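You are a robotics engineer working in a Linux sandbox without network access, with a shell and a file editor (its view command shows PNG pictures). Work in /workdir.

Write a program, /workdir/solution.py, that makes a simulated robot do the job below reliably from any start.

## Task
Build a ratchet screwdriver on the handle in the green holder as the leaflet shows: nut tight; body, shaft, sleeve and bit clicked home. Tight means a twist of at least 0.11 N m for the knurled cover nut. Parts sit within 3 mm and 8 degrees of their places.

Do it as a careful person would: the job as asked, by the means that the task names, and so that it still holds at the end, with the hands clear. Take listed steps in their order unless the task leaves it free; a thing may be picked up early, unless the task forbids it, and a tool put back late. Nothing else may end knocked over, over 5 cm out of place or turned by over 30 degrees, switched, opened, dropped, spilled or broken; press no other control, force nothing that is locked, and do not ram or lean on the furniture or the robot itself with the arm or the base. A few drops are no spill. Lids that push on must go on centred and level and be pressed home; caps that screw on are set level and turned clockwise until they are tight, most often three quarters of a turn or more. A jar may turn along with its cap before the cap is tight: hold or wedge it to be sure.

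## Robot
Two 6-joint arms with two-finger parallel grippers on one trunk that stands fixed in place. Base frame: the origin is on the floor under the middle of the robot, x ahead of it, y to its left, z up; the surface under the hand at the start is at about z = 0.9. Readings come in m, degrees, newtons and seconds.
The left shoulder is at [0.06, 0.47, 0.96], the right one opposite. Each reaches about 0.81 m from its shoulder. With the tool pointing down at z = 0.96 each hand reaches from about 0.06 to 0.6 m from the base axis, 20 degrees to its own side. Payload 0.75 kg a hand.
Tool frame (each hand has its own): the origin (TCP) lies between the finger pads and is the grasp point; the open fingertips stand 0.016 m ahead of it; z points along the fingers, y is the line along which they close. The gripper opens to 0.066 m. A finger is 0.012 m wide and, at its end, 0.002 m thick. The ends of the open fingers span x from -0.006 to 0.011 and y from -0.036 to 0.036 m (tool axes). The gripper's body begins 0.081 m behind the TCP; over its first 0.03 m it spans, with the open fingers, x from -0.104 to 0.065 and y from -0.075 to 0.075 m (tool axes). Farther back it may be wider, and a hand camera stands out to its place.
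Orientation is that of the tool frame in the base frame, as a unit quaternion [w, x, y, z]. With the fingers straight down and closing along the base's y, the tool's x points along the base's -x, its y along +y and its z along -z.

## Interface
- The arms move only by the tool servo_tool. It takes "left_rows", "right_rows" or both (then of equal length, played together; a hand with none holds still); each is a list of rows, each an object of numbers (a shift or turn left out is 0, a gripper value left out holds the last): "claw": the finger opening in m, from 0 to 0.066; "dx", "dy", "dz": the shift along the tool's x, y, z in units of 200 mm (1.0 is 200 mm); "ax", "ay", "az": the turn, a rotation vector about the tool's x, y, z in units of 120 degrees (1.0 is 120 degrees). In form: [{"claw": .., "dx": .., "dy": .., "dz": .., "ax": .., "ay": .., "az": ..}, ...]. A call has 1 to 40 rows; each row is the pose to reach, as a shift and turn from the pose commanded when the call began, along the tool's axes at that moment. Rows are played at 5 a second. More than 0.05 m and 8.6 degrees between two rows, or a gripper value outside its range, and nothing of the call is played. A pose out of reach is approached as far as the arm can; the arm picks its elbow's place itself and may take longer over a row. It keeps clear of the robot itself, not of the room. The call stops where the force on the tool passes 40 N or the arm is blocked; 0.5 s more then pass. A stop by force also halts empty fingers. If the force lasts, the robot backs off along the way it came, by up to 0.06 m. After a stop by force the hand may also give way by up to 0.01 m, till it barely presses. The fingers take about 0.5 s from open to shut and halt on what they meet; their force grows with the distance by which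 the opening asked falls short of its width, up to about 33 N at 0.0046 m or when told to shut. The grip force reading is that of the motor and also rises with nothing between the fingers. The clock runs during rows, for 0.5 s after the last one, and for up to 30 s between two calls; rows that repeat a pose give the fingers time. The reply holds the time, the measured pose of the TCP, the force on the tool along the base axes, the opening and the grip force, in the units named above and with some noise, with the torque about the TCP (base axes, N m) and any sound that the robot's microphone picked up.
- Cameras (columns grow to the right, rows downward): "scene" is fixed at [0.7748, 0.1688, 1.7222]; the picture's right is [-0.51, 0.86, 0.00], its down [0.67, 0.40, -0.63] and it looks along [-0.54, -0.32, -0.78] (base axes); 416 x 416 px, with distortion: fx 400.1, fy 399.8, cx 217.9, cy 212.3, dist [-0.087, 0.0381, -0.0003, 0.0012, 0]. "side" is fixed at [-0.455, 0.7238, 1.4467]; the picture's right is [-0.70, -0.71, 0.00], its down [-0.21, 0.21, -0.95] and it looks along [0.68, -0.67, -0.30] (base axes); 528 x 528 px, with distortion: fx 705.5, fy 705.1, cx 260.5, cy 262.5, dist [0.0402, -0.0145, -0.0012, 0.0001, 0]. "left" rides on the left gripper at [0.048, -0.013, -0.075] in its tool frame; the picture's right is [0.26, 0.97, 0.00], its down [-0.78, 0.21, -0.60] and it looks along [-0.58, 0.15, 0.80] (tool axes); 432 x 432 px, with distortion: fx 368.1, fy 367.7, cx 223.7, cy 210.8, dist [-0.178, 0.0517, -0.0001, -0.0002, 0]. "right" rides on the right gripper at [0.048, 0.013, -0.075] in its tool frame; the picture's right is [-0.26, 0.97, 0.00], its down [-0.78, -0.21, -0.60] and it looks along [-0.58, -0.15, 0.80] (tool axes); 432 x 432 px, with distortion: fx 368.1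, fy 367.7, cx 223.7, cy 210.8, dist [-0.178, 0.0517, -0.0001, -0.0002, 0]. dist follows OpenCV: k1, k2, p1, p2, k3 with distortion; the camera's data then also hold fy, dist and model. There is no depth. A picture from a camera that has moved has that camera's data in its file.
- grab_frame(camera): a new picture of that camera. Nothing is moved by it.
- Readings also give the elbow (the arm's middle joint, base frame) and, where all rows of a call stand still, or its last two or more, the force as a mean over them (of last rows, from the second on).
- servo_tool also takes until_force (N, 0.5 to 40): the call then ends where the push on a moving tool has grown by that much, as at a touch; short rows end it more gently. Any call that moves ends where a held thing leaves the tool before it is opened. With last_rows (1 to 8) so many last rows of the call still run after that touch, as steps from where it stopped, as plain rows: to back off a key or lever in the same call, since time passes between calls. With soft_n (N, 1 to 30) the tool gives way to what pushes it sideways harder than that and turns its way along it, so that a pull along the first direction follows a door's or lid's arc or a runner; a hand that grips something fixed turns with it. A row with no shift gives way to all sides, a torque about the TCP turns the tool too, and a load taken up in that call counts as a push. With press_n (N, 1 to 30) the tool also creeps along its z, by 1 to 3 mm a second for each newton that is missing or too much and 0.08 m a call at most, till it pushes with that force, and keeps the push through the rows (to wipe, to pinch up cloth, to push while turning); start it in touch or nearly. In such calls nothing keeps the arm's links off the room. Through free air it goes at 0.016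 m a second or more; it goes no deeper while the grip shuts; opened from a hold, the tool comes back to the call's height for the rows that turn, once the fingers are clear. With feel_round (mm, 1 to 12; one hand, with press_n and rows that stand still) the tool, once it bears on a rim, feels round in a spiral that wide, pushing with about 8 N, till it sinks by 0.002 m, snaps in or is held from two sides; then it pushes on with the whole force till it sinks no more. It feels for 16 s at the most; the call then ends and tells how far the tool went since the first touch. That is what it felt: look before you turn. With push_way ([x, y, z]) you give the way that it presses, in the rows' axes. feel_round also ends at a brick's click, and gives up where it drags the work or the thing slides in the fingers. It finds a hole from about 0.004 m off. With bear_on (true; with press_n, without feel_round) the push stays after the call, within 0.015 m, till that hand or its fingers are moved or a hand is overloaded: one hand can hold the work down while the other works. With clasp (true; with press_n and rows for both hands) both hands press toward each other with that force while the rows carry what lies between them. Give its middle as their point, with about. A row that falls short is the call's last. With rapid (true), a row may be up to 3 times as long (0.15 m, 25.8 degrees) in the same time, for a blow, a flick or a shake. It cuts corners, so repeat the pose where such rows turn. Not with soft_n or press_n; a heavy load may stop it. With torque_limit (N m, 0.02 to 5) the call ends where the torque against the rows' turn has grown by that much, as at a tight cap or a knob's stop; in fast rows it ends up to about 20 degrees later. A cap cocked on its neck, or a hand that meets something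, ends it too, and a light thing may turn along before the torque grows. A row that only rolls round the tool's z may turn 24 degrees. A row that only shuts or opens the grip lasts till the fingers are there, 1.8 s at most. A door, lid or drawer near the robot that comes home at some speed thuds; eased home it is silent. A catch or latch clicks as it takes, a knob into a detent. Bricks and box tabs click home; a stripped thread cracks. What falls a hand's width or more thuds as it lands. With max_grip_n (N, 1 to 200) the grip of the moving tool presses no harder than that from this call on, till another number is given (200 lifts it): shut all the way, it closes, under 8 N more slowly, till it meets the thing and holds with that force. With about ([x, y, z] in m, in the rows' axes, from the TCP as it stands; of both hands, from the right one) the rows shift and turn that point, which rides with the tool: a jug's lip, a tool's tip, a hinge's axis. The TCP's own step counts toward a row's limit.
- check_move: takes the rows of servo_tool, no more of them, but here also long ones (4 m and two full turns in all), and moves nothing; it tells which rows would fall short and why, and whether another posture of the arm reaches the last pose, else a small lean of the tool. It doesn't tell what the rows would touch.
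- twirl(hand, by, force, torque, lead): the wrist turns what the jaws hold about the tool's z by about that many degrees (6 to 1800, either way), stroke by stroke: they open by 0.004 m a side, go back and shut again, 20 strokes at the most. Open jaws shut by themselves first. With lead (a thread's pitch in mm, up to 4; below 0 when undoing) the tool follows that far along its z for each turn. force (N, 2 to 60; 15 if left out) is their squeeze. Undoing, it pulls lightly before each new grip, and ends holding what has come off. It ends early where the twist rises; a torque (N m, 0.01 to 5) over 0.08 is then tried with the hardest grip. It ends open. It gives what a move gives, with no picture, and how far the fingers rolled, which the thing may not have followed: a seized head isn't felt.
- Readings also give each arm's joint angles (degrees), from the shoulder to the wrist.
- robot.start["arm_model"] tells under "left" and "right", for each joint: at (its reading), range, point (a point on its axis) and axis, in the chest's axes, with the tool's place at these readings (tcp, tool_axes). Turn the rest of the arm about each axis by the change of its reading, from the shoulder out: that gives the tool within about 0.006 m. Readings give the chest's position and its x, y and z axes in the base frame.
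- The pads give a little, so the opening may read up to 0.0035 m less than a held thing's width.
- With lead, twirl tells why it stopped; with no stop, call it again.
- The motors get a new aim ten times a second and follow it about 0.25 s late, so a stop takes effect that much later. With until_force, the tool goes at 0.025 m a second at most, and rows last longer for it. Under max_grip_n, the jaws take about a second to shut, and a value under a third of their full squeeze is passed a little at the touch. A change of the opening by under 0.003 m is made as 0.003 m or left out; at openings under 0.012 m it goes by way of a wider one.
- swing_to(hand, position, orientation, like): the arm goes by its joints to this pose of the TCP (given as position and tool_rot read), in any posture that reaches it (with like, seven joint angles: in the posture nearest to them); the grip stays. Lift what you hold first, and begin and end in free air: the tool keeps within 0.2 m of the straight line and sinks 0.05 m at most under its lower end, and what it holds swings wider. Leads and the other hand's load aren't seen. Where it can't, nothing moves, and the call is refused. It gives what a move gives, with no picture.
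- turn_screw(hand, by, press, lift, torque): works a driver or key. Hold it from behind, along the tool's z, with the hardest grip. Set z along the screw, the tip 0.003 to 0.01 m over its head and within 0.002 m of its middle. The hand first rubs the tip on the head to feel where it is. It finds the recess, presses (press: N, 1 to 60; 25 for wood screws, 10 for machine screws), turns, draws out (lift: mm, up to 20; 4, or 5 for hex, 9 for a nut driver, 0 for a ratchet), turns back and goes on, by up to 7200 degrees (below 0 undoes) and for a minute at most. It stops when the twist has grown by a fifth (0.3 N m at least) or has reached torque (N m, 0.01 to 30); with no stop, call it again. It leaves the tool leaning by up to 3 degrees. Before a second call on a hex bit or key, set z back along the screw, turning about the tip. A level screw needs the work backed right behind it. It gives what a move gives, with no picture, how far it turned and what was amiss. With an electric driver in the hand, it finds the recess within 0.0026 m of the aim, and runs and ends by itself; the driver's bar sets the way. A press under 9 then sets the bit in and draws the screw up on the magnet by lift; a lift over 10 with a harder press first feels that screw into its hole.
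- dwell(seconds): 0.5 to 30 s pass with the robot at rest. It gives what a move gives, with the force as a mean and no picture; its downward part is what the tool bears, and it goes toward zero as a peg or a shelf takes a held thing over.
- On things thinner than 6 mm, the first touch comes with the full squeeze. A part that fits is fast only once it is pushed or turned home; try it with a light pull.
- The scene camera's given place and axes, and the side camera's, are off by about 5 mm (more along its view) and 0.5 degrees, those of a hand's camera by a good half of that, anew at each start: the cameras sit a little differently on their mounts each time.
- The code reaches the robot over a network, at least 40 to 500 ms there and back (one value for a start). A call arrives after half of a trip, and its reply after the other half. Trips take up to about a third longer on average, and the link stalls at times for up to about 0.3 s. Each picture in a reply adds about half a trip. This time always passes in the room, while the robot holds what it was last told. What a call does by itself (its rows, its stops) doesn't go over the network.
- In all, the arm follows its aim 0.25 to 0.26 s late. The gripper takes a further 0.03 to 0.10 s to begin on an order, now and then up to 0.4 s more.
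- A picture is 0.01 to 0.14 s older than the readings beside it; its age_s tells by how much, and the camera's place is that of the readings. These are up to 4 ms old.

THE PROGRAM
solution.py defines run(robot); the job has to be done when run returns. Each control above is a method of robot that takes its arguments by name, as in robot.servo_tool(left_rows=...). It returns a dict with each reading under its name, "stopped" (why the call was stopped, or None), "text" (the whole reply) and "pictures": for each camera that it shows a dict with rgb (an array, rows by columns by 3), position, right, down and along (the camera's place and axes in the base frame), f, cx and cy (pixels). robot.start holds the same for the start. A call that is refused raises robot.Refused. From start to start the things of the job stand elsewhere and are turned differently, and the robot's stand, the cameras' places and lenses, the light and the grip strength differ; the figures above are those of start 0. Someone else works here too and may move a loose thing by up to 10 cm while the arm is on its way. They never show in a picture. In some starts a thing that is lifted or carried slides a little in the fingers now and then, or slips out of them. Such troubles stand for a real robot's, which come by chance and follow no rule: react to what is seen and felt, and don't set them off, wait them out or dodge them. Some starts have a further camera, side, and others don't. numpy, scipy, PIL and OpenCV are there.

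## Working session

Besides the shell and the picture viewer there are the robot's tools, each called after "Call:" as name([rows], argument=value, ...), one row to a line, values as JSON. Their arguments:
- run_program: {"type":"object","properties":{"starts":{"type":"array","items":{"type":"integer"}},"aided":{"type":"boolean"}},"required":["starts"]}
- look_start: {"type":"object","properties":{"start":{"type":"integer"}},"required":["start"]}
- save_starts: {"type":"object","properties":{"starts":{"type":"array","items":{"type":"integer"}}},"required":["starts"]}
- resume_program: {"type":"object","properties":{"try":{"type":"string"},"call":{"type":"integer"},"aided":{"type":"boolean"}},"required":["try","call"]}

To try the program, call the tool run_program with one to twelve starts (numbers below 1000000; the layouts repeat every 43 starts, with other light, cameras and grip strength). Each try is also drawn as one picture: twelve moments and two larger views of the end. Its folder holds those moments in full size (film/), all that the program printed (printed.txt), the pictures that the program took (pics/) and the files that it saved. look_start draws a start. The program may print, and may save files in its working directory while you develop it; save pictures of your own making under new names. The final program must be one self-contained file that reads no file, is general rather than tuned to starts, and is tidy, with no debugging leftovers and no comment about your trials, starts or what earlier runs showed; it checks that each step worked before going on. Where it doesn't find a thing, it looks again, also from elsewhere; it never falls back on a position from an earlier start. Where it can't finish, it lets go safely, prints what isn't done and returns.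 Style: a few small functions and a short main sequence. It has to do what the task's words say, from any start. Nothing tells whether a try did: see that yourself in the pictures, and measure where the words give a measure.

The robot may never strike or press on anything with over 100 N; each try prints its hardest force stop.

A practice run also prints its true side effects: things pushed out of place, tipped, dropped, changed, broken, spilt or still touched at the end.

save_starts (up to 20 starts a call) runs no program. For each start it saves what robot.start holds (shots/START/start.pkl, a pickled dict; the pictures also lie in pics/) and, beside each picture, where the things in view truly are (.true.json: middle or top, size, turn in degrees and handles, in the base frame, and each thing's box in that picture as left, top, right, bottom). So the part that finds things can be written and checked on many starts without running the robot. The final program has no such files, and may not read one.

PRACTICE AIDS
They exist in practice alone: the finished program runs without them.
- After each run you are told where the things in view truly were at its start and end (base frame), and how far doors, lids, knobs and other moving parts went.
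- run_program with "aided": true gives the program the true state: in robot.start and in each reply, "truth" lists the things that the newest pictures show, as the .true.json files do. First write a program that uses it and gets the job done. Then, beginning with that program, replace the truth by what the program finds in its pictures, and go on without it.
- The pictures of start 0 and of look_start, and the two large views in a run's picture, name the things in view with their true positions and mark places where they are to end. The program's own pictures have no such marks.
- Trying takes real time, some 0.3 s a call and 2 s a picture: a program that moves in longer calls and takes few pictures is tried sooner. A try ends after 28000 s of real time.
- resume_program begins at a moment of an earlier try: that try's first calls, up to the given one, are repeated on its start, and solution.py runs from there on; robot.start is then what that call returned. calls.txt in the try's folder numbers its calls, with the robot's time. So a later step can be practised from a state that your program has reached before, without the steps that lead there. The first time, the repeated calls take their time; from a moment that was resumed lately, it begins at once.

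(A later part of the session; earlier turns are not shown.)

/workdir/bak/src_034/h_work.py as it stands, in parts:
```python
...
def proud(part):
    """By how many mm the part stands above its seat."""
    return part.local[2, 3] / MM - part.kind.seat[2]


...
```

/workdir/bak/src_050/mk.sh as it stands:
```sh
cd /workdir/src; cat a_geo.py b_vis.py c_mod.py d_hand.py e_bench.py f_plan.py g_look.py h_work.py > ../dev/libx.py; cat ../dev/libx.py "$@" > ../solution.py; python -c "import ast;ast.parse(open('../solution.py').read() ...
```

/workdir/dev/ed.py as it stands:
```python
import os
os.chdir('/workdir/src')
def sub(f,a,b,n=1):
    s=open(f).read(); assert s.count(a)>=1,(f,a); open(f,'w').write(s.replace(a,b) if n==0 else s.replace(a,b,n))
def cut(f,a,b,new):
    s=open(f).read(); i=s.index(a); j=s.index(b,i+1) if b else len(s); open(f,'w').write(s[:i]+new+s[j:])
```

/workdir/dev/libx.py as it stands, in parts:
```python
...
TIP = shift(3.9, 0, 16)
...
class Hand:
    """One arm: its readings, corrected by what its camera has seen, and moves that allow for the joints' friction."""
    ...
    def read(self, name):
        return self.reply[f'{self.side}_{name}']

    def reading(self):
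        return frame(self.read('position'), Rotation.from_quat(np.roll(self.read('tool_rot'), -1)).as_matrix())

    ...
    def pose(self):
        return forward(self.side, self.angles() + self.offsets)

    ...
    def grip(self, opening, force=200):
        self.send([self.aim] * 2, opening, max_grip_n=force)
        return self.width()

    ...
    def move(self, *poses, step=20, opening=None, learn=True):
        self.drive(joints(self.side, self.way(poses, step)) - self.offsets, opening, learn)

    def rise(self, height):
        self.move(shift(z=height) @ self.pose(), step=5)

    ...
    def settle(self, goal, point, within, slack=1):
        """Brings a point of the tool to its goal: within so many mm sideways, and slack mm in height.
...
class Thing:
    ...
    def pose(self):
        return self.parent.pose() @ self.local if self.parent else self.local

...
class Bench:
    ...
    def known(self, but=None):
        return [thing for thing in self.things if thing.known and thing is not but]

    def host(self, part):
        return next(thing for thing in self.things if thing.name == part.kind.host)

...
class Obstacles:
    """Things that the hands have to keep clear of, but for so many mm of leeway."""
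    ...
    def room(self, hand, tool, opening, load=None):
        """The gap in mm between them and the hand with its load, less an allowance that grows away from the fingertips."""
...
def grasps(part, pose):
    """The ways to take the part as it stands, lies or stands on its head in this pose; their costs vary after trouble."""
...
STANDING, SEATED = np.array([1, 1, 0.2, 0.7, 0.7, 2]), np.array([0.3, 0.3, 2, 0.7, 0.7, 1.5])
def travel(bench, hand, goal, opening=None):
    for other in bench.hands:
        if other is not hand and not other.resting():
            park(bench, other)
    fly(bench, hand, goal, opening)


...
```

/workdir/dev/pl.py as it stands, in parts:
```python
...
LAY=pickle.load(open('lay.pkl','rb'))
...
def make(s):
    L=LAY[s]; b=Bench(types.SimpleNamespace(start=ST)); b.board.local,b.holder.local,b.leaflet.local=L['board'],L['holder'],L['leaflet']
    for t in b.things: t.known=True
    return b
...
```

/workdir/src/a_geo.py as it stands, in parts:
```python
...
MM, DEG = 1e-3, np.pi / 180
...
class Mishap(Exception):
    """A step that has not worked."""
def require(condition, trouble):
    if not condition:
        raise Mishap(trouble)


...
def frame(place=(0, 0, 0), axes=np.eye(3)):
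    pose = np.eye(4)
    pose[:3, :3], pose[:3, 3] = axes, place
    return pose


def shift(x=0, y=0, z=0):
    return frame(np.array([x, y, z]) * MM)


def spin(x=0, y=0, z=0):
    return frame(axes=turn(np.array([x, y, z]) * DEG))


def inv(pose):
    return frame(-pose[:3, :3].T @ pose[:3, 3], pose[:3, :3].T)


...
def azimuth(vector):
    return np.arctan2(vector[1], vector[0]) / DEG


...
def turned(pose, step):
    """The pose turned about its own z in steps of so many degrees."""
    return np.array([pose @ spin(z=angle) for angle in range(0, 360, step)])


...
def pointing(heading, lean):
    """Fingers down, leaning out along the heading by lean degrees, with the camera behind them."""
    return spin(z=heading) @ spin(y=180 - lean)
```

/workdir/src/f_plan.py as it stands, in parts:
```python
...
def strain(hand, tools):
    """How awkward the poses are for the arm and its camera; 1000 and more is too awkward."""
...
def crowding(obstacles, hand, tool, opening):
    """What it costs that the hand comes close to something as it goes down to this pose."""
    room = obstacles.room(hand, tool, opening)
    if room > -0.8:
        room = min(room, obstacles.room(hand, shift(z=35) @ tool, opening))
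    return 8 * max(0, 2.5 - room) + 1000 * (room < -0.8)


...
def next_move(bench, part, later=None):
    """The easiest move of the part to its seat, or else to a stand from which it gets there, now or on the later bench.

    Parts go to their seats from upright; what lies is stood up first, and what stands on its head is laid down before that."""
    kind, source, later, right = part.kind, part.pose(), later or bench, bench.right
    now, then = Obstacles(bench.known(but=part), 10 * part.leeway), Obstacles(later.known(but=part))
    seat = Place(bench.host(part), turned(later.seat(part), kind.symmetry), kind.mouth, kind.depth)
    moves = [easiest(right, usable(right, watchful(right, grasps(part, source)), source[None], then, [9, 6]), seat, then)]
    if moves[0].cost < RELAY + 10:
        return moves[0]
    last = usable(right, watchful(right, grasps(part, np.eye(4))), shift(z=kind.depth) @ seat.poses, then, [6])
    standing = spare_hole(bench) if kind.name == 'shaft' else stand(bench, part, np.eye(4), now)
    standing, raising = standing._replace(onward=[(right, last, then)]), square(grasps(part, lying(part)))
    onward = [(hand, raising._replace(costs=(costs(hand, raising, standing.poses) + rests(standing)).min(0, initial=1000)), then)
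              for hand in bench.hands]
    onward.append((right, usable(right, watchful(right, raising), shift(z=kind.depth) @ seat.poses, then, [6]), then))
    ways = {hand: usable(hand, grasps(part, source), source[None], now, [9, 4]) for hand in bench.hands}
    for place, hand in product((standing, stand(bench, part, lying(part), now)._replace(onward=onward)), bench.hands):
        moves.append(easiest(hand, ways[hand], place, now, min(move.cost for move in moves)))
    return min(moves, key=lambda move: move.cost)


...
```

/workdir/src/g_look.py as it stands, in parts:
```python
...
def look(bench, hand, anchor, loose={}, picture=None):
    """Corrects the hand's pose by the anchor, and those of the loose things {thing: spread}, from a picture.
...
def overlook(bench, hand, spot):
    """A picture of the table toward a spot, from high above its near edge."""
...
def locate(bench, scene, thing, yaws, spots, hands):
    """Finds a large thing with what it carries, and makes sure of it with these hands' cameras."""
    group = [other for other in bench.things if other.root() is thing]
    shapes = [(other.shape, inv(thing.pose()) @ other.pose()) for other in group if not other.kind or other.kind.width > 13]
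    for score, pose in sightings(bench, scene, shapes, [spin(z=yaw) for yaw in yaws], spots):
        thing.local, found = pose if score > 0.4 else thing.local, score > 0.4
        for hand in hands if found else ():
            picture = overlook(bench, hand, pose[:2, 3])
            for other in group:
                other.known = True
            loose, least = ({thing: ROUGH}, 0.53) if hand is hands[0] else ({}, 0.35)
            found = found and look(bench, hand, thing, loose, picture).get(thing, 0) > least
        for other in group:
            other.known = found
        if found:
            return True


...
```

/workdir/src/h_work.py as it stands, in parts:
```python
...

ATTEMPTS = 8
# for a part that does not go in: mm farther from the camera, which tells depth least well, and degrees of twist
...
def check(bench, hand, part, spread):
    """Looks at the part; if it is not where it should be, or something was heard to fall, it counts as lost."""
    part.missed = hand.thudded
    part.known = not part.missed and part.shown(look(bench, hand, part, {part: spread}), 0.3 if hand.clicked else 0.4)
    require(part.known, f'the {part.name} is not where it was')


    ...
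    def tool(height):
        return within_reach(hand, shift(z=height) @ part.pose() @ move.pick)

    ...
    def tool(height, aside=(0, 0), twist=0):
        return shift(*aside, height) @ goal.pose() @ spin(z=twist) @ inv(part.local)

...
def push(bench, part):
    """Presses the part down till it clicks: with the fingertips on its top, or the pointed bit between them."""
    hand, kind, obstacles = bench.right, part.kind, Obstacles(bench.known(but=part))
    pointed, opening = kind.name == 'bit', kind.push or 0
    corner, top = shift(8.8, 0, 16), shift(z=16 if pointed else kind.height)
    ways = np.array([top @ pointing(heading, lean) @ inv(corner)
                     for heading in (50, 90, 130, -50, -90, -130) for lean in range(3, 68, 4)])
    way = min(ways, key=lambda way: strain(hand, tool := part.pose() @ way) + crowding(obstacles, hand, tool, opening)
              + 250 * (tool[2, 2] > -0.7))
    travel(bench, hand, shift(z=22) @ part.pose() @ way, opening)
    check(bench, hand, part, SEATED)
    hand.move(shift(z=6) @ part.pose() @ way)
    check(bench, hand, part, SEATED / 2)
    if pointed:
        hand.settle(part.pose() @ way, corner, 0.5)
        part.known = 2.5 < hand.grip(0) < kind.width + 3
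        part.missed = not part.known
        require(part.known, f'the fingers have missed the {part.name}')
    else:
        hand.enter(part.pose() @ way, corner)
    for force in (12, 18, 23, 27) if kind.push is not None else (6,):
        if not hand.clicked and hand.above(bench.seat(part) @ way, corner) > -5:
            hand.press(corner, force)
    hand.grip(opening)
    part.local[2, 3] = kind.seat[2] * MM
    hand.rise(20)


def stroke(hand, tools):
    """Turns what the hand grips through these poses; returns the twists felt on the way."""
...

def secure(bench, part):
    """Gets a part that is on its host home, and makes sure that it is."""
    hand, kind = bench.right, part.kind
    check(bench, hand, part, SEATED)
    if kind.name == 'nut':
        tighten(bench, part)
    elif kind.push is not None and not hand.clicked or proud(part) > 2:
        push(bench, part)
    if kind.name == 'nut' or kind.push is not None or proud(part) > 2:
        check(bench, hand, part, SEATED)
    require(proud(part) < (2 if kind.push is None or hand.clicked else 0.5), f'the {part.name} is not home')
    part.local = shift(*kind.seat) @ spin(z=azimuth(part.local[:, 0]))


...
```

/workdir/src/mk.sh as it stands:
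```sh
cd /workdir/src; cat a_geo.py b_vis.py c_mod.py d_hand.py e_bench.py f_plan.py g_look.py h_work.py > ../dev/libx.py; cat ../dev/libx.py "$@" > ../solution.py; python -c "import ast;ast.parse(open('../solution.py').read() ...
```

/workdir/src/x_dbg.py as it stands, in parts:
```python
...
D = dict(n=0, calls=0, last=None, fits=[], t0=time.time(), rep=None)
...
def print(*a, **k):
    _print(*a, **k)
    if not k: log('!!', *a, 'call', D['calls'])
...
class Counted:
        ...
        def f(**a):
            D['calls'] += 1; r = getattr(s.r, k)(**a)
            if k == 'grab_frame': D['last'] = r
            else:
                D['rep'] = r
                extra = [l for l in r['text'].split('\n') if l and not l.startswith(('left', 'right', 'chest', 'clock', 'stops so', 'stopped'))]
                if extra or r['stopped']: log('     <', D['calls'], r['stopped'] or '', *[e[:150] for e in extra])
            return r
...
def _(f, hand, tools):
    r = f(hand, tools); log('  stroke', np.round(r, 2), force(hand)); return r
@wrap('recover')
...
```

```bash
cd /workdir/src; PYTHONPATH=../dev python - <<'E'
from ed import *
sub('g_look.py', '''            picture = overlook(bench, hand, pose[:2, 3])
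            for other in group:
''', '''            picture = overlook(bench, hand, pose[:2, 3])
            if bench.holder.known and not thing.known:
                look(bench, hand, bench.holder, picture=picture)
            for other in group:
''')
sub('h_work.py', 'ATTEMPTS = 8', 'ATTEMPTS = 12')
sub('f_plan.py', '10 * part.leeway)', 'min(10 * part.leeway, 4))')
# push
sub('h_work.py', '''    ways = np.array([top @ pointing(heading, lean) @ inv(corner)
                     for heading in (50, 90, 130, -50, -90, -130) for lean in range(3, 68, 4)])
    way = min(ways, key=lambda way: strain(hand, tool := part.pose() @ way) + crowding(obstacles, hand, tool, opening)
              + 250 * (tool[2, 2] > -0.7))
''', '''    ways = np.vstack([turned(top, min(kind.symmetry, 180)) @ pointing(heading, lean) @ inv(corner)
                      for heading in (50, 90, 130) for lean in range(3, 68, 4)])
    way = handiest(hand, part.pose(), ways[:, None], obstacles, opening)
    require(way is not None, f'the hand finds no way to press the {part.name} home')
''')
E
grep -n "def push" -A32 h_work.py | head -50
```

```text
139:def push(bench, part):
140-    """Presses the part down till it clicks: with the fingertips on its top, or the pointed bit between them."""
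141-    hand, kind, obstacles = bench.right, part.kind, Obstacles(bench.known(but=part))
142-    pointed, opening = kind.name == 'bit', kind.push or 0
143-    corner, top = shift(8.8, 0, 16), shift(z=16 if pointed else kind.height)
144-    ways = np.vstack([turned(top, min(kind.symmetry, 180)) @ pointing(heading, lean) @ inv(corner)
145-                      for heading in (50, 90, 130) for lean in range(3, 68, 4)])
146-    way = handiest(hand, part.pose(), ways[:, None], obstacles, opening)
147-    require(way is not None, f'the hand finds no way to press the {part.name} home')
148-    travel(bench, hand, shift(z=22) @ part.pose() @ way, opening)
149-    check(bench, hand, part, SEATED)
150-    hand.move(shift(z=6) @ part.pose() @ way)
151-    check(bench, hand, part, SEATED / 2)
152-    if pointed:
153-        hand.settle(part.pose() @ way, corner, 0.5)
154-        part.known = 2.5 < hand.grip(0) < kind.width + 3
155-        part.missed = not part.known
156-        require(part.known, f'the fingers have missed the {part.name}')
157-    else:
158-        hand.enter(part.pose() @ way, corner)
159-    for force in (12, 18, 23, 27) if kind.push is not None else (6,):
160-        if not hand.clicked and hand.above(bench.seat(part) @ way, corner) > -5:
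161-            hand.press(corner, force)
162-    hand.grip(opening)
163-    part.local[2, 3] = kind.seat[2] * MM
164-    hand.rise(20)
165-
166-
167-def stroke(hand, tools):
168-    """Turns what the hand grips through these poses; returns the twists felt on the way."""
169-    twists = []
170-    for pair in zip(tools[1::2], tools[2::2]):
171-        hand.move(*pair, learn=False)
```

```bash
cd /workdir/src; PYTHONPATH=../dev python - <<'E'
from ed import *
sub('h_work.py', '''    way = handiest(hand, part.pose(), ways[:, None], obstacles, opening)
    require(way is not None, f'the hand finds no way to press the {part.name} home')
''', '''    efforts = [strain(hand, tool) + crowding(obstacles, hand, tool, opening) + 250 * (tool[2, 2] > -0.7) for tool in part.pose() @ ways]
    require(min(efforts) < 1000, f'the hand finds no way to press the {part.name} home')
    way = ways[np.argmin(efforts)]
''')
E
sh mk.sh x_dbg.py; cd ../dev; cat > t_push.py <<'E'
from pl import *
for s in map(int,sys.argv[1:]):
    b=make(s); hand=b.right; out=[]; b.parts[-1].known=False; t0=time.time()
    for part in b.parts:
        part.parent,part.local,part.known=b.host(part),shift(*part.kind.seat),True; kind=part.kind
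        if part.name in('nut','pawl 2'): continue
        obstacles=Obstacles(b.known(but=part)); pointed, opening = kind.name == 'bit', kind.push or 0
        corner, top = shift(8.8, 0, 16), shift(z=16 if pointed else kind.height)
        ways = np.vstack([turned(top, min(kind.symmetry, 180)) @ pointing(heading, lean) @ inv(corner) for heading in (50, 90, 130) for lean in range(3, 68, 4)])
        e=[strain(hand, tool) + crowding(obstacles, hand, tool, opening) + 250 * (tool[2, 2] > -0.7) for tool in part.pose() @ ways]
        t=part.pose()@ways[np.argmin(e)]
        out.append(f"{part.name[:4]} {min(e):.0f}/{np.arccos(-t[2,2])/DEG:.0f}/{azimuth(t[:,2]):.0f}")
    print(s,*out,'%.0fs'%(time.time()-t0),flush=True)
E
(python t_push.py 34 0 2 25 > /tmp/a.txt & python t_push.py 29 33 24 20 >/tmp/b.txt; wait); cat /tmp/a.txt /tmp/b.txt; sed -n '/MOUNT body/,/DONE body/p' ../runs/051_start77/log.txt | cut -c1-130 | tail -14
```

```text
34 body 320/63/-5 bush 1093/43/35 pawl 323/67/-5 gear 289/59/35 coll 1373/63/-5 shaf 298/63/35 magn 299/63/35 slee 302/67/35 bit 303/67/35 8s
0 body 1/7/50 bush 1034/7/110 pawl 1/7/50 gear 1/7/50 coll 1059/7/50 shaf 3/15/50 magn 4/15/40 slee 5/19/50 bit 5/19/50 8s
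2 body 2/7/50 bush 1033/7/-50 pawl 2/7/50 gear 1/7/30 coll 1060/7/50 shaf 1/7/30 magn 1/11/20 slee 1/11/30 bit 2/11/30 8s
25 body 13/27/50 bush 1044/27/40 pawl 14/31/50 gear 15/31/50 coll 1069/27/50 shaf 25/39/50 magn 24/39/40 slee 27/43/50 bit 28/43/50 7s
   look 51 r d4.0 [-0.0 0.6 -0.2 0.1 -0.3 -0.0] 0.69 handle:0.70 body:0.69 [0.2 -0.5 0.1 0.3 0.1 -0.6] T 
   look 52 r d1.7 [-0.9 -1.0 -1.2 0.0 -0.1 0.0] 0.69 handle:0.73 body:0.69 [0.0 -0.0 -0.0 0.2 -0.0 0.1] T 
     enter [0.8 0.1 -3.4 0.0 0.4 -0.3] F[1.0, 1.2, -1.3] w29.5 12 None
     sink [1.7 0.5 -3.2 0.1 0.0 -0.1] F[9.4, 5.9, 5.2] w29.5 2 True
   look 53 r d0.9 [0.3 0.5 -0.3 -0.0 -0.0 0.0] 0.71 handle:0.80 body:0.70 [-0.1 -0.0 0.2 -0.2 -0.0 -0.1] T 
  release [2.2 1.5 -1.5 -0.1 0.1 0.1] F[9.4, 5.9, 5.2] w29.5
   look 54 r d1.1 [-0.6 -0.7 1.1 -0.2 0.1 0.0] 0.73  body:0.74 [0.3 0.2 1.0 -0.4 -0.0 -0.5] T 
   look 55 r d6.0 [-0.5 -0.9 -1.5 0.3 -0.1 -0.1] 0.73  body:0.74 [0.0 0.0 0.2 -0.0 0.0 0.0] T 
   look 56 r d0.8 [-0.2 -0.1 0.6 0.0 -0.0 -0.0] 0.64  body:0.64 [-0.0 -0.1 0.5 0.3 -0.2 0.0] T 
     enter [0.8 4.6 -1.2 1.0 1.0 0.6] F[0.5, 1.0, 0.8] w21.5 7 None
     < 166  heard: snap
     press 12 F[3.7, 5.0, 2.4] w21.5 2 None
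   look 57 r d1.1 [0.4 0.0 0.3 0.0 -0.0 -0.0] 0.73  body:0.74 [-0.0 0.0 -0.8 -0.1 0.1 0.4] T 
DONE body yaw 45 T Traceback (most recent call last):
  File "/workdir/dev/t_push.py", line 7, in <module>
    obstacles=Obstacles(b.known(but=part)); pointed, opening = kind.name == 'bit', kind.push or 0
  File "/workdir/dev/libx.py", line 798, in __init__
    self.shapes, self.leeway = [(thing.shape, thing.pose()) for thing in things], leeway
                                              ~~~~~~~~~~^^
  File "/workdir/dev/libx.py", line 724, in pose
    return self.parent.pose() @ self.local if self.parent else self.local
           ~~~~~~~~~~~~~~~~~~~^~~~~~~~~~~~
ValueError: matmul: Input operand 0 does not have enough dimensions (has 0, gufunc core with signature (n?,k),(k,m?)->(n?,m?) requires 1)
```

```bash
cd /workdir/src; PYTHONPATH=../dev python - <<'E'
from ed import *
sub('h_work.py', '''    efforts = [strain(hand, tool) + crowding(obstacles, hand, tool, opening) + 250 * (tool[2, 2] > -0.7) for tool in part.pose() @ ways]
    require(min(efforts) < 1000, f'the hand finds no way to press the {part.name} home')
    way = ways[np.argmin(efforts)]
''', '''    ways = ways[strain(hand, part.pose() @ ways) < 1000]
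    require(len(ways), f'the hand can not reach the {part.name} to press it home')
    way = ways[np.argmin([strain(hand, tool) + crowding(obstacles, hand, tool, opening) + 250 * (tool[2, 2] > -0.7)
                          for tool in part.pose() @ ways])]
''')
cut('h_work.py', 'def stroke(hand, tools):', 'def secure(', '''def stroke(hand, tools):
    """Turns what the hand grips through these poses, or till it resists. Returns the share of the way and whether it did."""
    twists, pairs = [0], list(zip(tools[1::2], tools[2::2]))
    for pair in pairs:
        hand.move(*pair, learn=False)
        twists.append(-np.dot(hand.read('torque'), hand.reading()[:3, 2]))
        if resists := min(twists[-2:]) > TIGHT:
            break
    return (len(twists) - 1) / len(pairs), resists


def sweeps(bench, hand, nut):
    """The longest stroke in degrees that the hand can give the nut, and the tool's poses along it in the nut's frame."""
    obstacles = Obstacles(bench.known(but=nut))
    for angle in (120, 90, 60):
        ways = np.array([[spin(z=z / 2) @ hold for z in np.linspace(angle, -angle, 9)] for hold in grasps(nut, nut.pose()).holds])
        strains = strain(hand, nut.pose() @ ways).max(1)
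        for way in ways[np.argsort(strains)[:(strains < 1000).sum()]]:
            if min(obstacles.room(hand, tool, 50) for tool in nut.pose() @ way[::2]) > 1:
                return angle, way
    raise Mishap('the hand finds no way to turn the nut')


def tighten(bench, nut):
    """Turns the nut clockwise, stroke by stroke, till it resists and the fingers slip on it.

    The joints' friction can feel the same, so that counts only after more than the thread's length."""
    hand, done, resists = bench.right, 0, False
    angle, way = sweeps(bench, hand, nut)
    travel(bench, hand, shift(z=25) @ nut.pose() @ way[0], 50)
    check(bench, hand, nut, SEATED * [1, 1, 1, 1, 1, 0])
    while done < THREAD * (1.2 if resists else 1.8):
        hand.move(*(nut.pose() @ way)[-3::-2] if done else [nut.pose() @ way[0]], step=30 if done else 8)
        check(bench, hand, nut, SEATED * [1, 1, 0.5, 1, 1, 0])
        hand.settle(nut.pose() @ way[0], TIP, 0.7, 1.5)
        hand.grip(0, 26 if done < 1.35 * THREAD else 200)
        share, resists = stroke(hand, [shift(z=-0.05 * k) @ tool for k, tool in enumerate(nut.pose() @ way)])
        done += share * angle
        hand.grip(50)
    hand.rise(25)


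''')
sub('h_work.py', 'ATTEMPTS = 12\n', "ATTEMPTS = 12\nTHREAD, TIGHT = 3 * 360, 0.17  # the degrees that the nut takes, and the twist in N m at which it counts as tight\n")
E
grep -n "def secure" -A14 h_work.py
```

```text
212:def secure(bench, part):
213-    """Gets a part that is on its host home, and makes sure that it is."""
214-    hand, kind = bench.right, part.kind
215-    check(bench, hand, part, SEATED)
216-    if kind.name == 'nut':
217-        tighten(bench, part)
218-    elif kind.push is not None and not hand.clicked or proud(part) > 2:
219-        push(bench, part)
220-    if kind.name == 'nut' or kind.push is not None or proud(part) > 2:
221-        check(bench, hand, part, SEATED)
222-    require(proud(part) < (2 if kind.push is None or hand.clicked else 0.5), f'the {part.name} is not home')
223-    part.local = shift(*kind.seat) @ spin(z=azimuth(part.local[:, 0]))
224-
225-
226-def make_room(bench, part):
```

```bash
cd /workdir/src; PYTHONPATH=../dev python - <<'E'
from ed import *
sub('h_work.py', '''        hand.move(*(nut.pose() @ way)[-3::-2] if done else [nut.pose() @ way[0]], step=30 if done else 8)
''', '''        if done:
            hand.move(*(nut.pose() @ way)[-3::-2], step=30)
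        hand.move(nut.pose() @ way[0], step=8)
''')
cut('h_work.py', '''    hand, kind = bench.right, part.kind
    check(bench, hand, part, SEATED)''', "    part.local = shift(*kind.seat) @ spin(z=azimuth(part.local[:, 0]))", '''    hand, kind, firm = bench.right, part.kind, part.name == 'nut' or part.kind.push is not None
    check(bench, hand, part, SEATED)
    if firm and not hand.clicked or proud(part) > 2:
        (tighten if part.name == 'nut' else push)(bench, part)
        check(bench, hand, part, SEATED)
    require(proud(part) < (0.6 if firm and not hand.clicked else 2), f'the {part.name} is not home')
''')
E
sed -i "s/r = f(hand, tools); log('  stroke', np.round(r, 2), force(hand)); return r/D['tw'] = []; r = f(hand, tools); log('  stroke', np.round(D['tw'], 2), force(hand)); return r/" x_dbg.py
cat >> x_dbg.py <<'E'
def _read(f):
    def g(self, name):
        if name == 'torque': D.setdefault('tw', []).append(-np.dot(f(self, name), self.reading()[:3, 2]))
        return f(self, name)
    return g
Hand.read = _read(Hand.read)
E
sh mk.sh x_dbg.py; grep -n "def secure" -A11 h_work.py; cd ../dev; python - <<'E'
from pl import *
out=[]
for s in sorted(LAY):
    if LAY[s]['board'] is None: continue
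    b=make(s); b.parts[-1].known=False
    for p in b.parts[:7]: p.parent,p.local=b.host(p),shift(*p.kind.seat)
    t0=time.time(); a,w=sweeps(b,b.right,b.parts[6]); out.append(f"{s}:{a}/{np.arccos(-w[0,2,2])/DEG:.0f}")
print(*out)
E
```

```text
214:def secure(bench, part):
215-    """Gets a part that is on its host home, and makes sure that it is."""
216-    hand, kind, firm = bench.right, part.kind, part.name == 'nut' or part.kind.push is not None
217-    check(bench, hand, part, SEATED)
218-    if firm and not hand.clicked or proud(part) > 2:
219-        (tighten if part.name == 'nut' else push)(bench, part)
220-        check(bench, hand, part, SEATED)
221-    require(proud(part) < (0.6 if firm and not hand.clicked else 2), f'the {part.name} is not home')
222-    part.local = shift(*kind.seat) @ spin(z=azimuth(part.local[:, 0]))
223-
224-
225-def make_room(bench, part):
0:120/10 1:120/10 2:120/10 3:120/10 4:120/10 5:120/25 6:120/10 7:120/10 8:120/15 9:120/10 10:120/25 11:120/10 12:120/10 13:120/10 14:120/10 15:120/10 16:120/10 17:120/10 18:120/10 19:120/10 20:120/10 21:120/10 22:120/10 23:120/10 24:120/20 25:120/40 26:120/10 27:120/10 28:120/10 30:120/10 31:120/10 32:120/10 34:60/60 35:120/10 36:120/10 37:120/25 38:120/10 39:120/10
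```

```bash
cd /workdir/runs; sed -n '/MOUNT bit/,$p' 051_start77/log.txt | grep -E "^!!|^ recover|^ found|^ plan|^ find|<|picked|release|enter|sink" | cut -c1-150 | head -70
```

```text
 plan bit right cost 309 lean 20 -71 w8 to sleeve up [0.595, -0.072, 1.12] [50, 37, 64, -16, 66, 52] [32, 22, 70, 38, 22, 140] 13s
!! the fingers have missed the bit call 873
 recover [None, None] [0.0, 36.8]
 find bit
 found [ 0.485 -0.057  0.903] T 
 plan bit right cost 326 lean 25 -66 w8 to sleeve up [0.594, -0.075, 1.12] [52, 37, 65, -22, 63, 59] [32, 23, 66, 28, 30, 149] 12s
  picked F[4.2, 7.2, 1.7] w5.1
     enter [2.3 -1.0 1.8 -0.6 -0.8 0.1] F[-0.5, -0.8, -1.1] w5.1 20 None
     enter [1.8 -0.2 2.2 -0.0 -0.4 -0.1] F[2.0, 2.2, 3.7] w5.1 15 None
     enter [3.6 1.1 2.5 0.4 -0.0 -0.3] F[-0.9, -1.1, 2.7] w5.1 17 None
     enter [2.5 0.9 3.6 0.7 0.7 -0.3] F[3.2, 1.4, 4.1] w5.1 10 None
     enter [3.2 0.6 2.8 0.8 0.3 -0.6] F[-2.2, -0.3, 0.7] w5.1 5 None
     enter [1.1 1.7 4.1 -0.2 -1.1 0.3] F[-3.0, -2.5, 0.3] w5.1 13 None
     enter [0.7 0.9 3.2 0.6 0.4 -0.4] F[-5.2, -2.2, -0.6] w5.1 13 None
     enter [3.3 0.9 2.2 0.1 -0.8 -0.0] F[4.0, 1.9, 4.8] w5.1 12 None
     enter [2.3 1.7 4.0 0.4 0.3 0.3] F[-4.0, -1.7, 0.1] w5.1 16 None
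     enter [0.9 1.5 5.9 7.8 4.2 -5.1] F[2.7, 2.8, 5.3] w5.2 23 None
     enter [-1.1 2.5 4.6 1.4 0.2 0.1] F[-7.8, -3.2, -1.2] w5.2 20 None
     enter [2.8 2.2 5.7 0.1 -1.9 1.0] F[-0.6, -0.6, 4.9] w5.2 17 None
     enter [-12.9 -8.2 -56.9 -3.5 5.3 -0.0] F[0.0, -0.3, -3.1] w5.1 20 None
     sink [-12.9 -8.2 -49.9 -3.5 5.3 -0.0] F[0.0, -0.3, -3.1] w5.1 0 True
!! the bit does not go in call 1184
 recover ['bit', None] [5.2, 36.8]
  release [4.1 -0.3 0.9 -0.5 1.0 -1.9] F[0.3, 1.0, 0.8] w5.2
 find bit
 found [ 0.512 -0.093  0.903] T 
 plan bit right cost 311 lean 25 -65 w8 to sleeve up [0.596, -0.074, 1.12] [40, 30, 78, 0, 47, 0] [31, 25, 62, 32, 34, 144] 7s
  picked F[5.4, 4.1, 1.2] w4.3
     enter [-0.0 1.1 4.0 0.5 -0.2 0.2] F[-2.0, -0.3, 2.5] w4.2 19 None
     enter [2.7 0.4 1.4 0.6 -0.5 -0.4] F[-3.3, -1.6, 0.8] w4.2 22 None
     sink [-0.1 0.1 8.3 0.7 -0.9 -0.1] F[-2.8, -2.3, 2.8] w4.2 3 False
     enter [4.2 -0.5 2.9 -0.2 -0.5 -0.5] F[-0.4, -0.3, 1.8] w4.2 17 None
     enter [2.3 0.4 1.3 0.0 -0.5 -0.2] F[-5.9, -3.0, -1.6] w4.2 6 None
     sink [1.0 -0.3 7.7 0.7 -0.7 -0.3] F[-2.1, -0.8, 3.5] w4.2 3 False
     enter [2.5 1.5 2.3 -0.7 -1.5 0.8] F[-2.4, -1.9, 0.8] w4.2 20 None
     enter [-0.2 1.0 2.1 -0.5 -0.5 0.5] F[-2.4, -1.6, 0.1] w4.2 14 None
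     enter [2.0 2.1 0.8 -0.2 -0.3 0.3] F[-3.9, -1.9, 0.4] w4.2 14 None
     sink [0.9 0.1 7.3 0.9 -0.7 -0.5] F[-0.9, 0.4, 3.9] w4.2 3 False
     enter [1.2 2.5 2.3 0.6 -0.3 0.3] F[5.0, 2.2, 4.3] w4.2 4 None
     enter [0.2 1.4 1.7 3.2 1.8 -1.8] F[-2.5, -2.3, -0.4] w4.2 23 None
     sink [0.4 2.0 6.8 3.5 0.7 -1.2] F[6.1, 5.2, 8.5] w4.2 5 False
     enter [1.0 1.5 2.3 0.0 -0.7 0.5] F[4.3, 1.5, 4.6] w4.2 19 None
     enter [1.4 0.1 5.0 0.8 0.0 -0.7] F[-5.0, -4.1, 0.3] w4.2 11 None
     enter [3.4 2.0 3.6 0.6 -0.1 -1.3] F[0.0, 0.0, 4.3] w4.2 22 None
!! the bit does not go in call 1520
 recover ['bit', None] [4.2, 36.8]
  release [2.9 3.6 0.9 0.2 0.4 -0.4] F[-4.1, -3.3, -0.7] w4.2
 find bit
 found [ 0.514 -0.093  0.903] T 
 plan bit right cost 324 lean 25 -65 w8 to sleeve up [0.594, -0.074, 1.12] [40, 30, 78, 0, 47, -1] [32, 24, 64, 30, 32, 147] 7s
  picked F[4.3, 4.0, 1.0] w5.7
     enter [2.1 1.0 -0.4 0.1 1.2 -0.4] F[5.2, 3.8, 4.0] w5.7 9 None
     sink [0.8 0.3 1.1 0.9 -0.5 -0.3] F[-0.6, -0.7, 2.8] w5.7 8 False
  release [0.9 0.3 7.1 0.9 -0.5 -0.2] F[-0.6, -0.7, 2.8] w5.7
!! the hand is caught on something call 1589
 recover [None, None] [13.7, 36.8]
!! the hand is caught on something call 1599
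 recover [None, None] [13.7, 36.8]
 plan none
!! the hands find no way to take the bit to its place call 1602
 recover [None, None] [19.8, 36.8]
 find bit
 found [ 0.596 -0.073  1.126] T 
!! the hand is caught on something call 1614
 recover [None, None] [13.5, 36.8]
!! the hand is caught on something call 1624
!! Not done: bit call 1624
 recover [None, None] [13.5, 36.8]
```

```bash
cd /workdir/src; cat res.sh x_res.py x_arg.py; sh res.sh 051_start111 nut; cat x_arg.py
```

```text
cd /workdir/src; echo "PATH, FIRST = '/workdir/runs/$1/state_$(echo $2 | tr -d ' ').pkl', '$2'" > x_arg.py; sh mk.sh x_dbg.py x_res.py x_arg.py $3; grep "MOUNT $2" ../runs/$1/log.txt | head -1


def run(robot):
    bench = resumed(Counted(robot), PATH)
    try:
        for part in bench.parts[[p.name for p in bench.parts].index(FIRST):][:globals().get("COUNT", 20)]:
            bench.right.clicked = False
            persist(bench, mount, part)
        persist(bench, withdraw)
    except Exception: log(traceback.format_exc())
    pickle.dump(D.get('shots'), open('shots.pkl', 'wb'))
PATH, FIRST, COUNT = '/workdir/runs/047_start55/state_bush1.pkl', 'bush', 1
MOUNT nut call 471 clock 1085.4 real 1263
PATH, FIRST = '/workdir/runs/051_start111/state_nut.pkl', 'nut'
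```

```bash
cd /workdir/src; echo "COUNT = 1" >> x_arg.py; sh mk.sh x_dbg.py x_res.py x_arg.py
```

```text
(no output)
```

Call:
resume_program(try="051_start111", call=471)

```text
start 111: the program ran to its end; ended at 1436 s after 154 calls; force stops 0; side effects: none; picture: runs/052_start111/film.png
truly, at the start (base frame, m): small bronze bush middle [0.462, 0.244, 0.931], turned -90.0 degrees; steel pawl middle [0.462, 0.199, 0.929], turned -90.0 degrees; steel pawl middle [0.463, 0.154, 0.929], turned -90.0 degrees; ratchet gear middle [0.523, 0.174, 0.932], turned -90.0 degrees; fluted selector collar middle [0.523, 0.076, 0.932], turned -90.0 degrees; rod magnet middle [0.463, 0.109, 0.928], turned -90.0 degrees; ratchet body middle [0.522, 0.234, 0.927], turned -90.0 degrees; knurled cover nut middle [0.524, 0.018, 0.934], turned -90.0 degrees; screwdriver shaft middle [0.523, 0.124, 0.95], turned -90.0 degrees; bit holder sleeve middle [0.463, 0.064, 0.94], turned -90.0 degrees; new cross-head bit middle [0.352, 0.103, 0.903], turned 88.0 degrees; short twelve millimetre socket middle [0.413, -0.589, 0.919], turned -96.0 degrees; deep nineteen millimetre socket middle [0.474, -0.531, 0.938], turned -99.0 degrees; beige parts board middle [0.493, 0.134, 0.912], turned -90.0 degrees; short nineteen millimetre socket middle [0.413, -0.65, 0.919], turned -94.0 degrees; short twenty-two millimetre socket middle [0.485, -0.588, 0.919], turned -98.0 degrees
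truly, at the end (base frame, m): small bronze bush middle [0.473, -0.12, 1.025], turned -123.0 degrees; steel pawl middle [0.473, -0.11, 1.033], turned 86.0 degrees; steel pawl middle [0.472, -0.13, 1.033], turned 86.0 degrees; ratchet gear middle [0.473, -0.12, 1.038], turned -89.0 degrees; fluted selector collar middle [0.473, -0.12, 1.026], turned -93.0 degrees; rod magnet middle [0.463, 0.109, 0.928], turned -90.0 degrees; ratchet body middle [0.473, -0.12, 1.017], turned -94.0 degrees; knurled cover nut middle [0.473, -0.12, 1.042], turned -95.0 degrees; screwdriver shaft middle [0.523, 0.124, 0.95], turned -90.0 degrees; bit holder sleeve middle [0.463, 0.064, 0.94], turned -90.0 degrees; new cross-head bit middle [0.352, 0.103, 0.903], turned 88.0 degrees; deep nineteen millimetre socket middle [0.474, -0.531, 0.938], turned -99.0 degrees; short twelve millimetre socket middle [0.413, -0.589, 0.919], turned -96.0 degrees; short nineteen millimetre socket middle [0.413, -0.65, 0.919], turned -94.0 degrees; short twenty-two millimetre socket middle [0.485, -0.588, 0.919], turned -98.0 degrees; deep twenty-four millimetre socket middle [0.549, -0.531, 0.938], turned -79.0 degrees
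```

```bash
cd /workdir; grep -E "stroke|!!|<|DONE|nut:" runs/052_start111/log.txt | cut -c1-130 | tail -36; cd src; sh res.sh 051_start77 nut
```

```text
   look 141 r d3.5 [-1.5 0.3 -1.4 0.1 0.1 -0.1] 0.66  nut:0.63 [0.1 0.0 -0.0 -0.2 0.2 -0.0] T 
   look 142 r d0.7 [-0.2 0.5 0.5 0.0 0.0 -0.0] 0.62  nut:0.61 [-0.1 0.2 -0.0 0.1 -0.0 -0.0] T 
   look 143 r d0.8 [-0.1 -0.0 -0.4 -0.0 0.0 0.0] 0.62  nut:0.64 [-0.0 0.1 0.0 0.2 -0.1 -0.0] T 
   look 144 r d4.0 [-0.2 -0.5 0.8 -0.1 -0.1 0.2] 0.60 body:0.62 nut:0.66 [0.3 -0.2 0.1 -0.6 0.2 -1.1] T 
   look 145 r d0.8 [0.1 0.3 -0.3 0.1 0.0 0.1] 0.60 body:0.62 nut:0.68 [0.0 -0.0 -0.0 0.0 0.0 -0.1] T 
   look 146 r d0.8 [0.0 0.8 -0.3 0.0 0.0 -0.0] 0.62 body:0.60 nut:0.68 [0.0 -0.0 -0.1 0.1 -0.6 0.0] T 
   look 147 r d0.9 [0.5 -0.6 -0.1 -0.0 -0.1 -0.0] 0.63  nut:0.72 [0.2 -0.2 4.0 0.1 -0.2 -0.0] T 
   look 148 r d4.0 [-1.7 0.4 -3.6 -0.2 0.0 0.4] 0.61  nut:0.60 [-0.2 0.4 -1.6 0.0 -0.3 0.0] T 
   look 149 r d1.1 [0.3 1.1 0.8 0.0 -0.1 0.1] 0.56/0.58  nut:0.70 [-0.2 1.0 0.3 0.1 -0.2 0.0] T 
  stroke [-0.01  0.08  0.16  0.16] F[-1.8, -5.4, -3.7] w38.1
   look 150 r d0.6 [-0.4 0.0 0.1 -0.1 0.0 -0.0] 0.59  nut:0.69 [-0.3 0.2 -0.3 0.2 0.0 0.0] T 
  stroke [0.05 0.13 0.2  0.23] F[4.0, 2.6, 1.6] w37.8
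   look 151 r d0.6 [0.1 -0.3 0.4 -0.1 -0.1 -0.0] 0.58  nut:0.68 [0.4 -0.2 -0.1 0.2 0.5 -0.0] T 
  stroke [0.04 0.15 0.19 0.12] F[-2.2, -5.2, -1.3] w37.8
   look 152 r d0.7 [0.4 -0.1 0.2 0.0 0.0 0.0] 0.58  nut:0.68 [-0.0 -0.2 -0.3 -0.0 -0.3 0.0] T 
  stroke [-0.05  0.09  0.15  0.15] F[-1.8, -4.2, 0.1] w38.3
   look 153 r d0.6 [0.0 -0.2 0.4 0.1 0.0 0.1] 0.57  nut:0.69 [-0.0 -0.1 -0.5 -0.2 -0.2 0.0] T 
  stroke [0.06 0.14 0.14 0.2 ] F[-4.2, -8.2, -3.4] w37.8
   look 154 r d0.6 [0.1 -0.3 -0.0 -0.1 0.0 0.0] 0.58  nut:0.70 [0.2 -0.0 -0.4 0.0 0.1 -0.0] T 
  stroke [-0.03  0.09  0.18  0.12] F[1.0, -1.9, -0.1] w37.8
   look 155 r d0.6 [-0.3 0.6 0.2 0.0 -0.0 -0.0] 0.61  nut:0.71 [-0.3 -0.2 -0.5 0.4 -0.2 0.0] T 
  stroke [0.09 0.07 0.18 0.15] F[4.0, 1.3, 0.7] w38.3
   look 156 r d0.6 [-0.1 0.0 0.2 -0.0 -0.0 0.0] 0.63  nut:0.74 [0.0 -0.1 -0.3 0.1 0.1 -0.0] T 
  stroke [-0.03  0.11  0.06  0.16] F[1.3, -0.5, 0.0] w38.1
   look 157 r d0.6 [0.0 -0.0 -0.2 -0.0 0.0 -0.1] 0.63  nut:0.70 [0.3 0.0 -0.4 0.0 0.2 -0.0] T 
  stroke [0.11 0.11 0.16 0.39] F[-0.8, -2.5, -1.9] w37.8
   look 158 r d0.6 [-0.1 -0.1 0.0 0.1 -0.0 0.1] 0.57  nut:0.66 [0.1 -0.0 -0.5 -0.4 -0.0 -0.0] T 
  stroke [0.25 0.17 0.29 0.26] F[4.2, 1.4, 1.6] w37.8
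   look 159 r d0.6 [0.3 -0.2 0.2 -0.0 -0.0 -0.0] 0.57  nut:0.68 [-0.2 -0.0 -0.2 -0.3 -0.4 0.0] T 
  stroke [0.24 0.13 0.42 0.25] F[-0.7, -4.0, 0.4] w38.1
   look 160 r d4.0 [-0.5 1.0 1.1 0.1 -1.2 0.0] 0.55  nut:0.64 [0.0 -0.4 0.2 -0.4 -0.3 -0.0] T 
DONE nut yaw -0 T 
MOUNT nut call 358 clock 848.3 real 1157
```

Call:
resume_program(try="051_start77", call=358)

```text
start 77: the program ran to its end; ended at 4403 s after 1619 calls; force stops 0; side effects: none; picture: runs/053_start77/film.png
truly, at the start (base frame, m): small bronze bush middle [0.296, 0.192, 0.931], turned -44.0 degrees; steel pawl middle [0.328, 0.16, 0.929], turned -44.0 degrees; steel pawl middle [0.361, 0.129, 0.929], turned -44.0 degrees; ratchet gear middle [0.388, 0.186, 0.932], turned -44.0 degrees; fluted selector collar middle [0.458, 0.118, 0.932], turned -44.0 degrees; ratchet body middle [0.344, 0.228, 0.927], turned -44.0 degrees; knurled cover nut middle [0.5, 0.078, 0.934], turned -44.0 degrees; screwdriver shaft middle [0.424, 0.152, 0.95], turned -44.0 degrees; bit holder sleeve middle [0.425, 0.067, 0.94], turned -44.0 degrees; new cross-head bit middle [0.404, -0.03, 0.903], turned 150.0 degrees; beige parts board middle [0.396, 0.137, 0.912], turned -44.0 degrees; yellow rag middle [0.58, 0.382, 0.903], its own corners [[0.403, 0.353, 0.902], [0.595, 0.211, 0.904], [0.754, 0.41, 0.901], [0.558, 0.56, 0.903]], 95% lying open
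truly, at the end (base frame, m): small bronze bush middle [0.596, -0.068, 1.025], turned -76.0 degrees; steel pawl middle [0.59, -0.061, 1.033], turned -47.0 degrees; steel pawl middle [0.603, -0.076, 1.033], turned -48.0 degrees; ratchet gear middle [0.596, -0.068, 1.038], turned -49.0 degrees; fluted selector collar middle [0.596, -0.069, 1.026], turned -47.0 degrees; ratchet body middle [0.596, -0.069, 1.017], turned -47.0 degrees; knurled cover nut middle [0.596, -0.069, 1.042], turned -78.0 degrees; screwdriver shaft middle [0.596, -0.068, 1.078], turned -49.0 degrees; bit holder sleeve middle [0.596, -0.068, 1.118], turned -48.0 degrees; new cross-head bit middle [0.596, -0.069, 1.132], turned -171.0 degrees; yellow rag middle [0.58, 0.382, 0.903], its own corners [[0.403, 0.353, 0.902], [0.595, 0.211, 0.904], [0.754, 0.41, 0.901], [0.558, 0.56, 0.903]], 95% lying open; beige parts board middle [0.396, 0.137, 0.912], turned -44.0 degrees
the nut is not home
the nut is not where it was
the bit does not go in
the hand can not get there as it holds the part
the fingers have missed the bit
the hand can not get there as it holds the part
```

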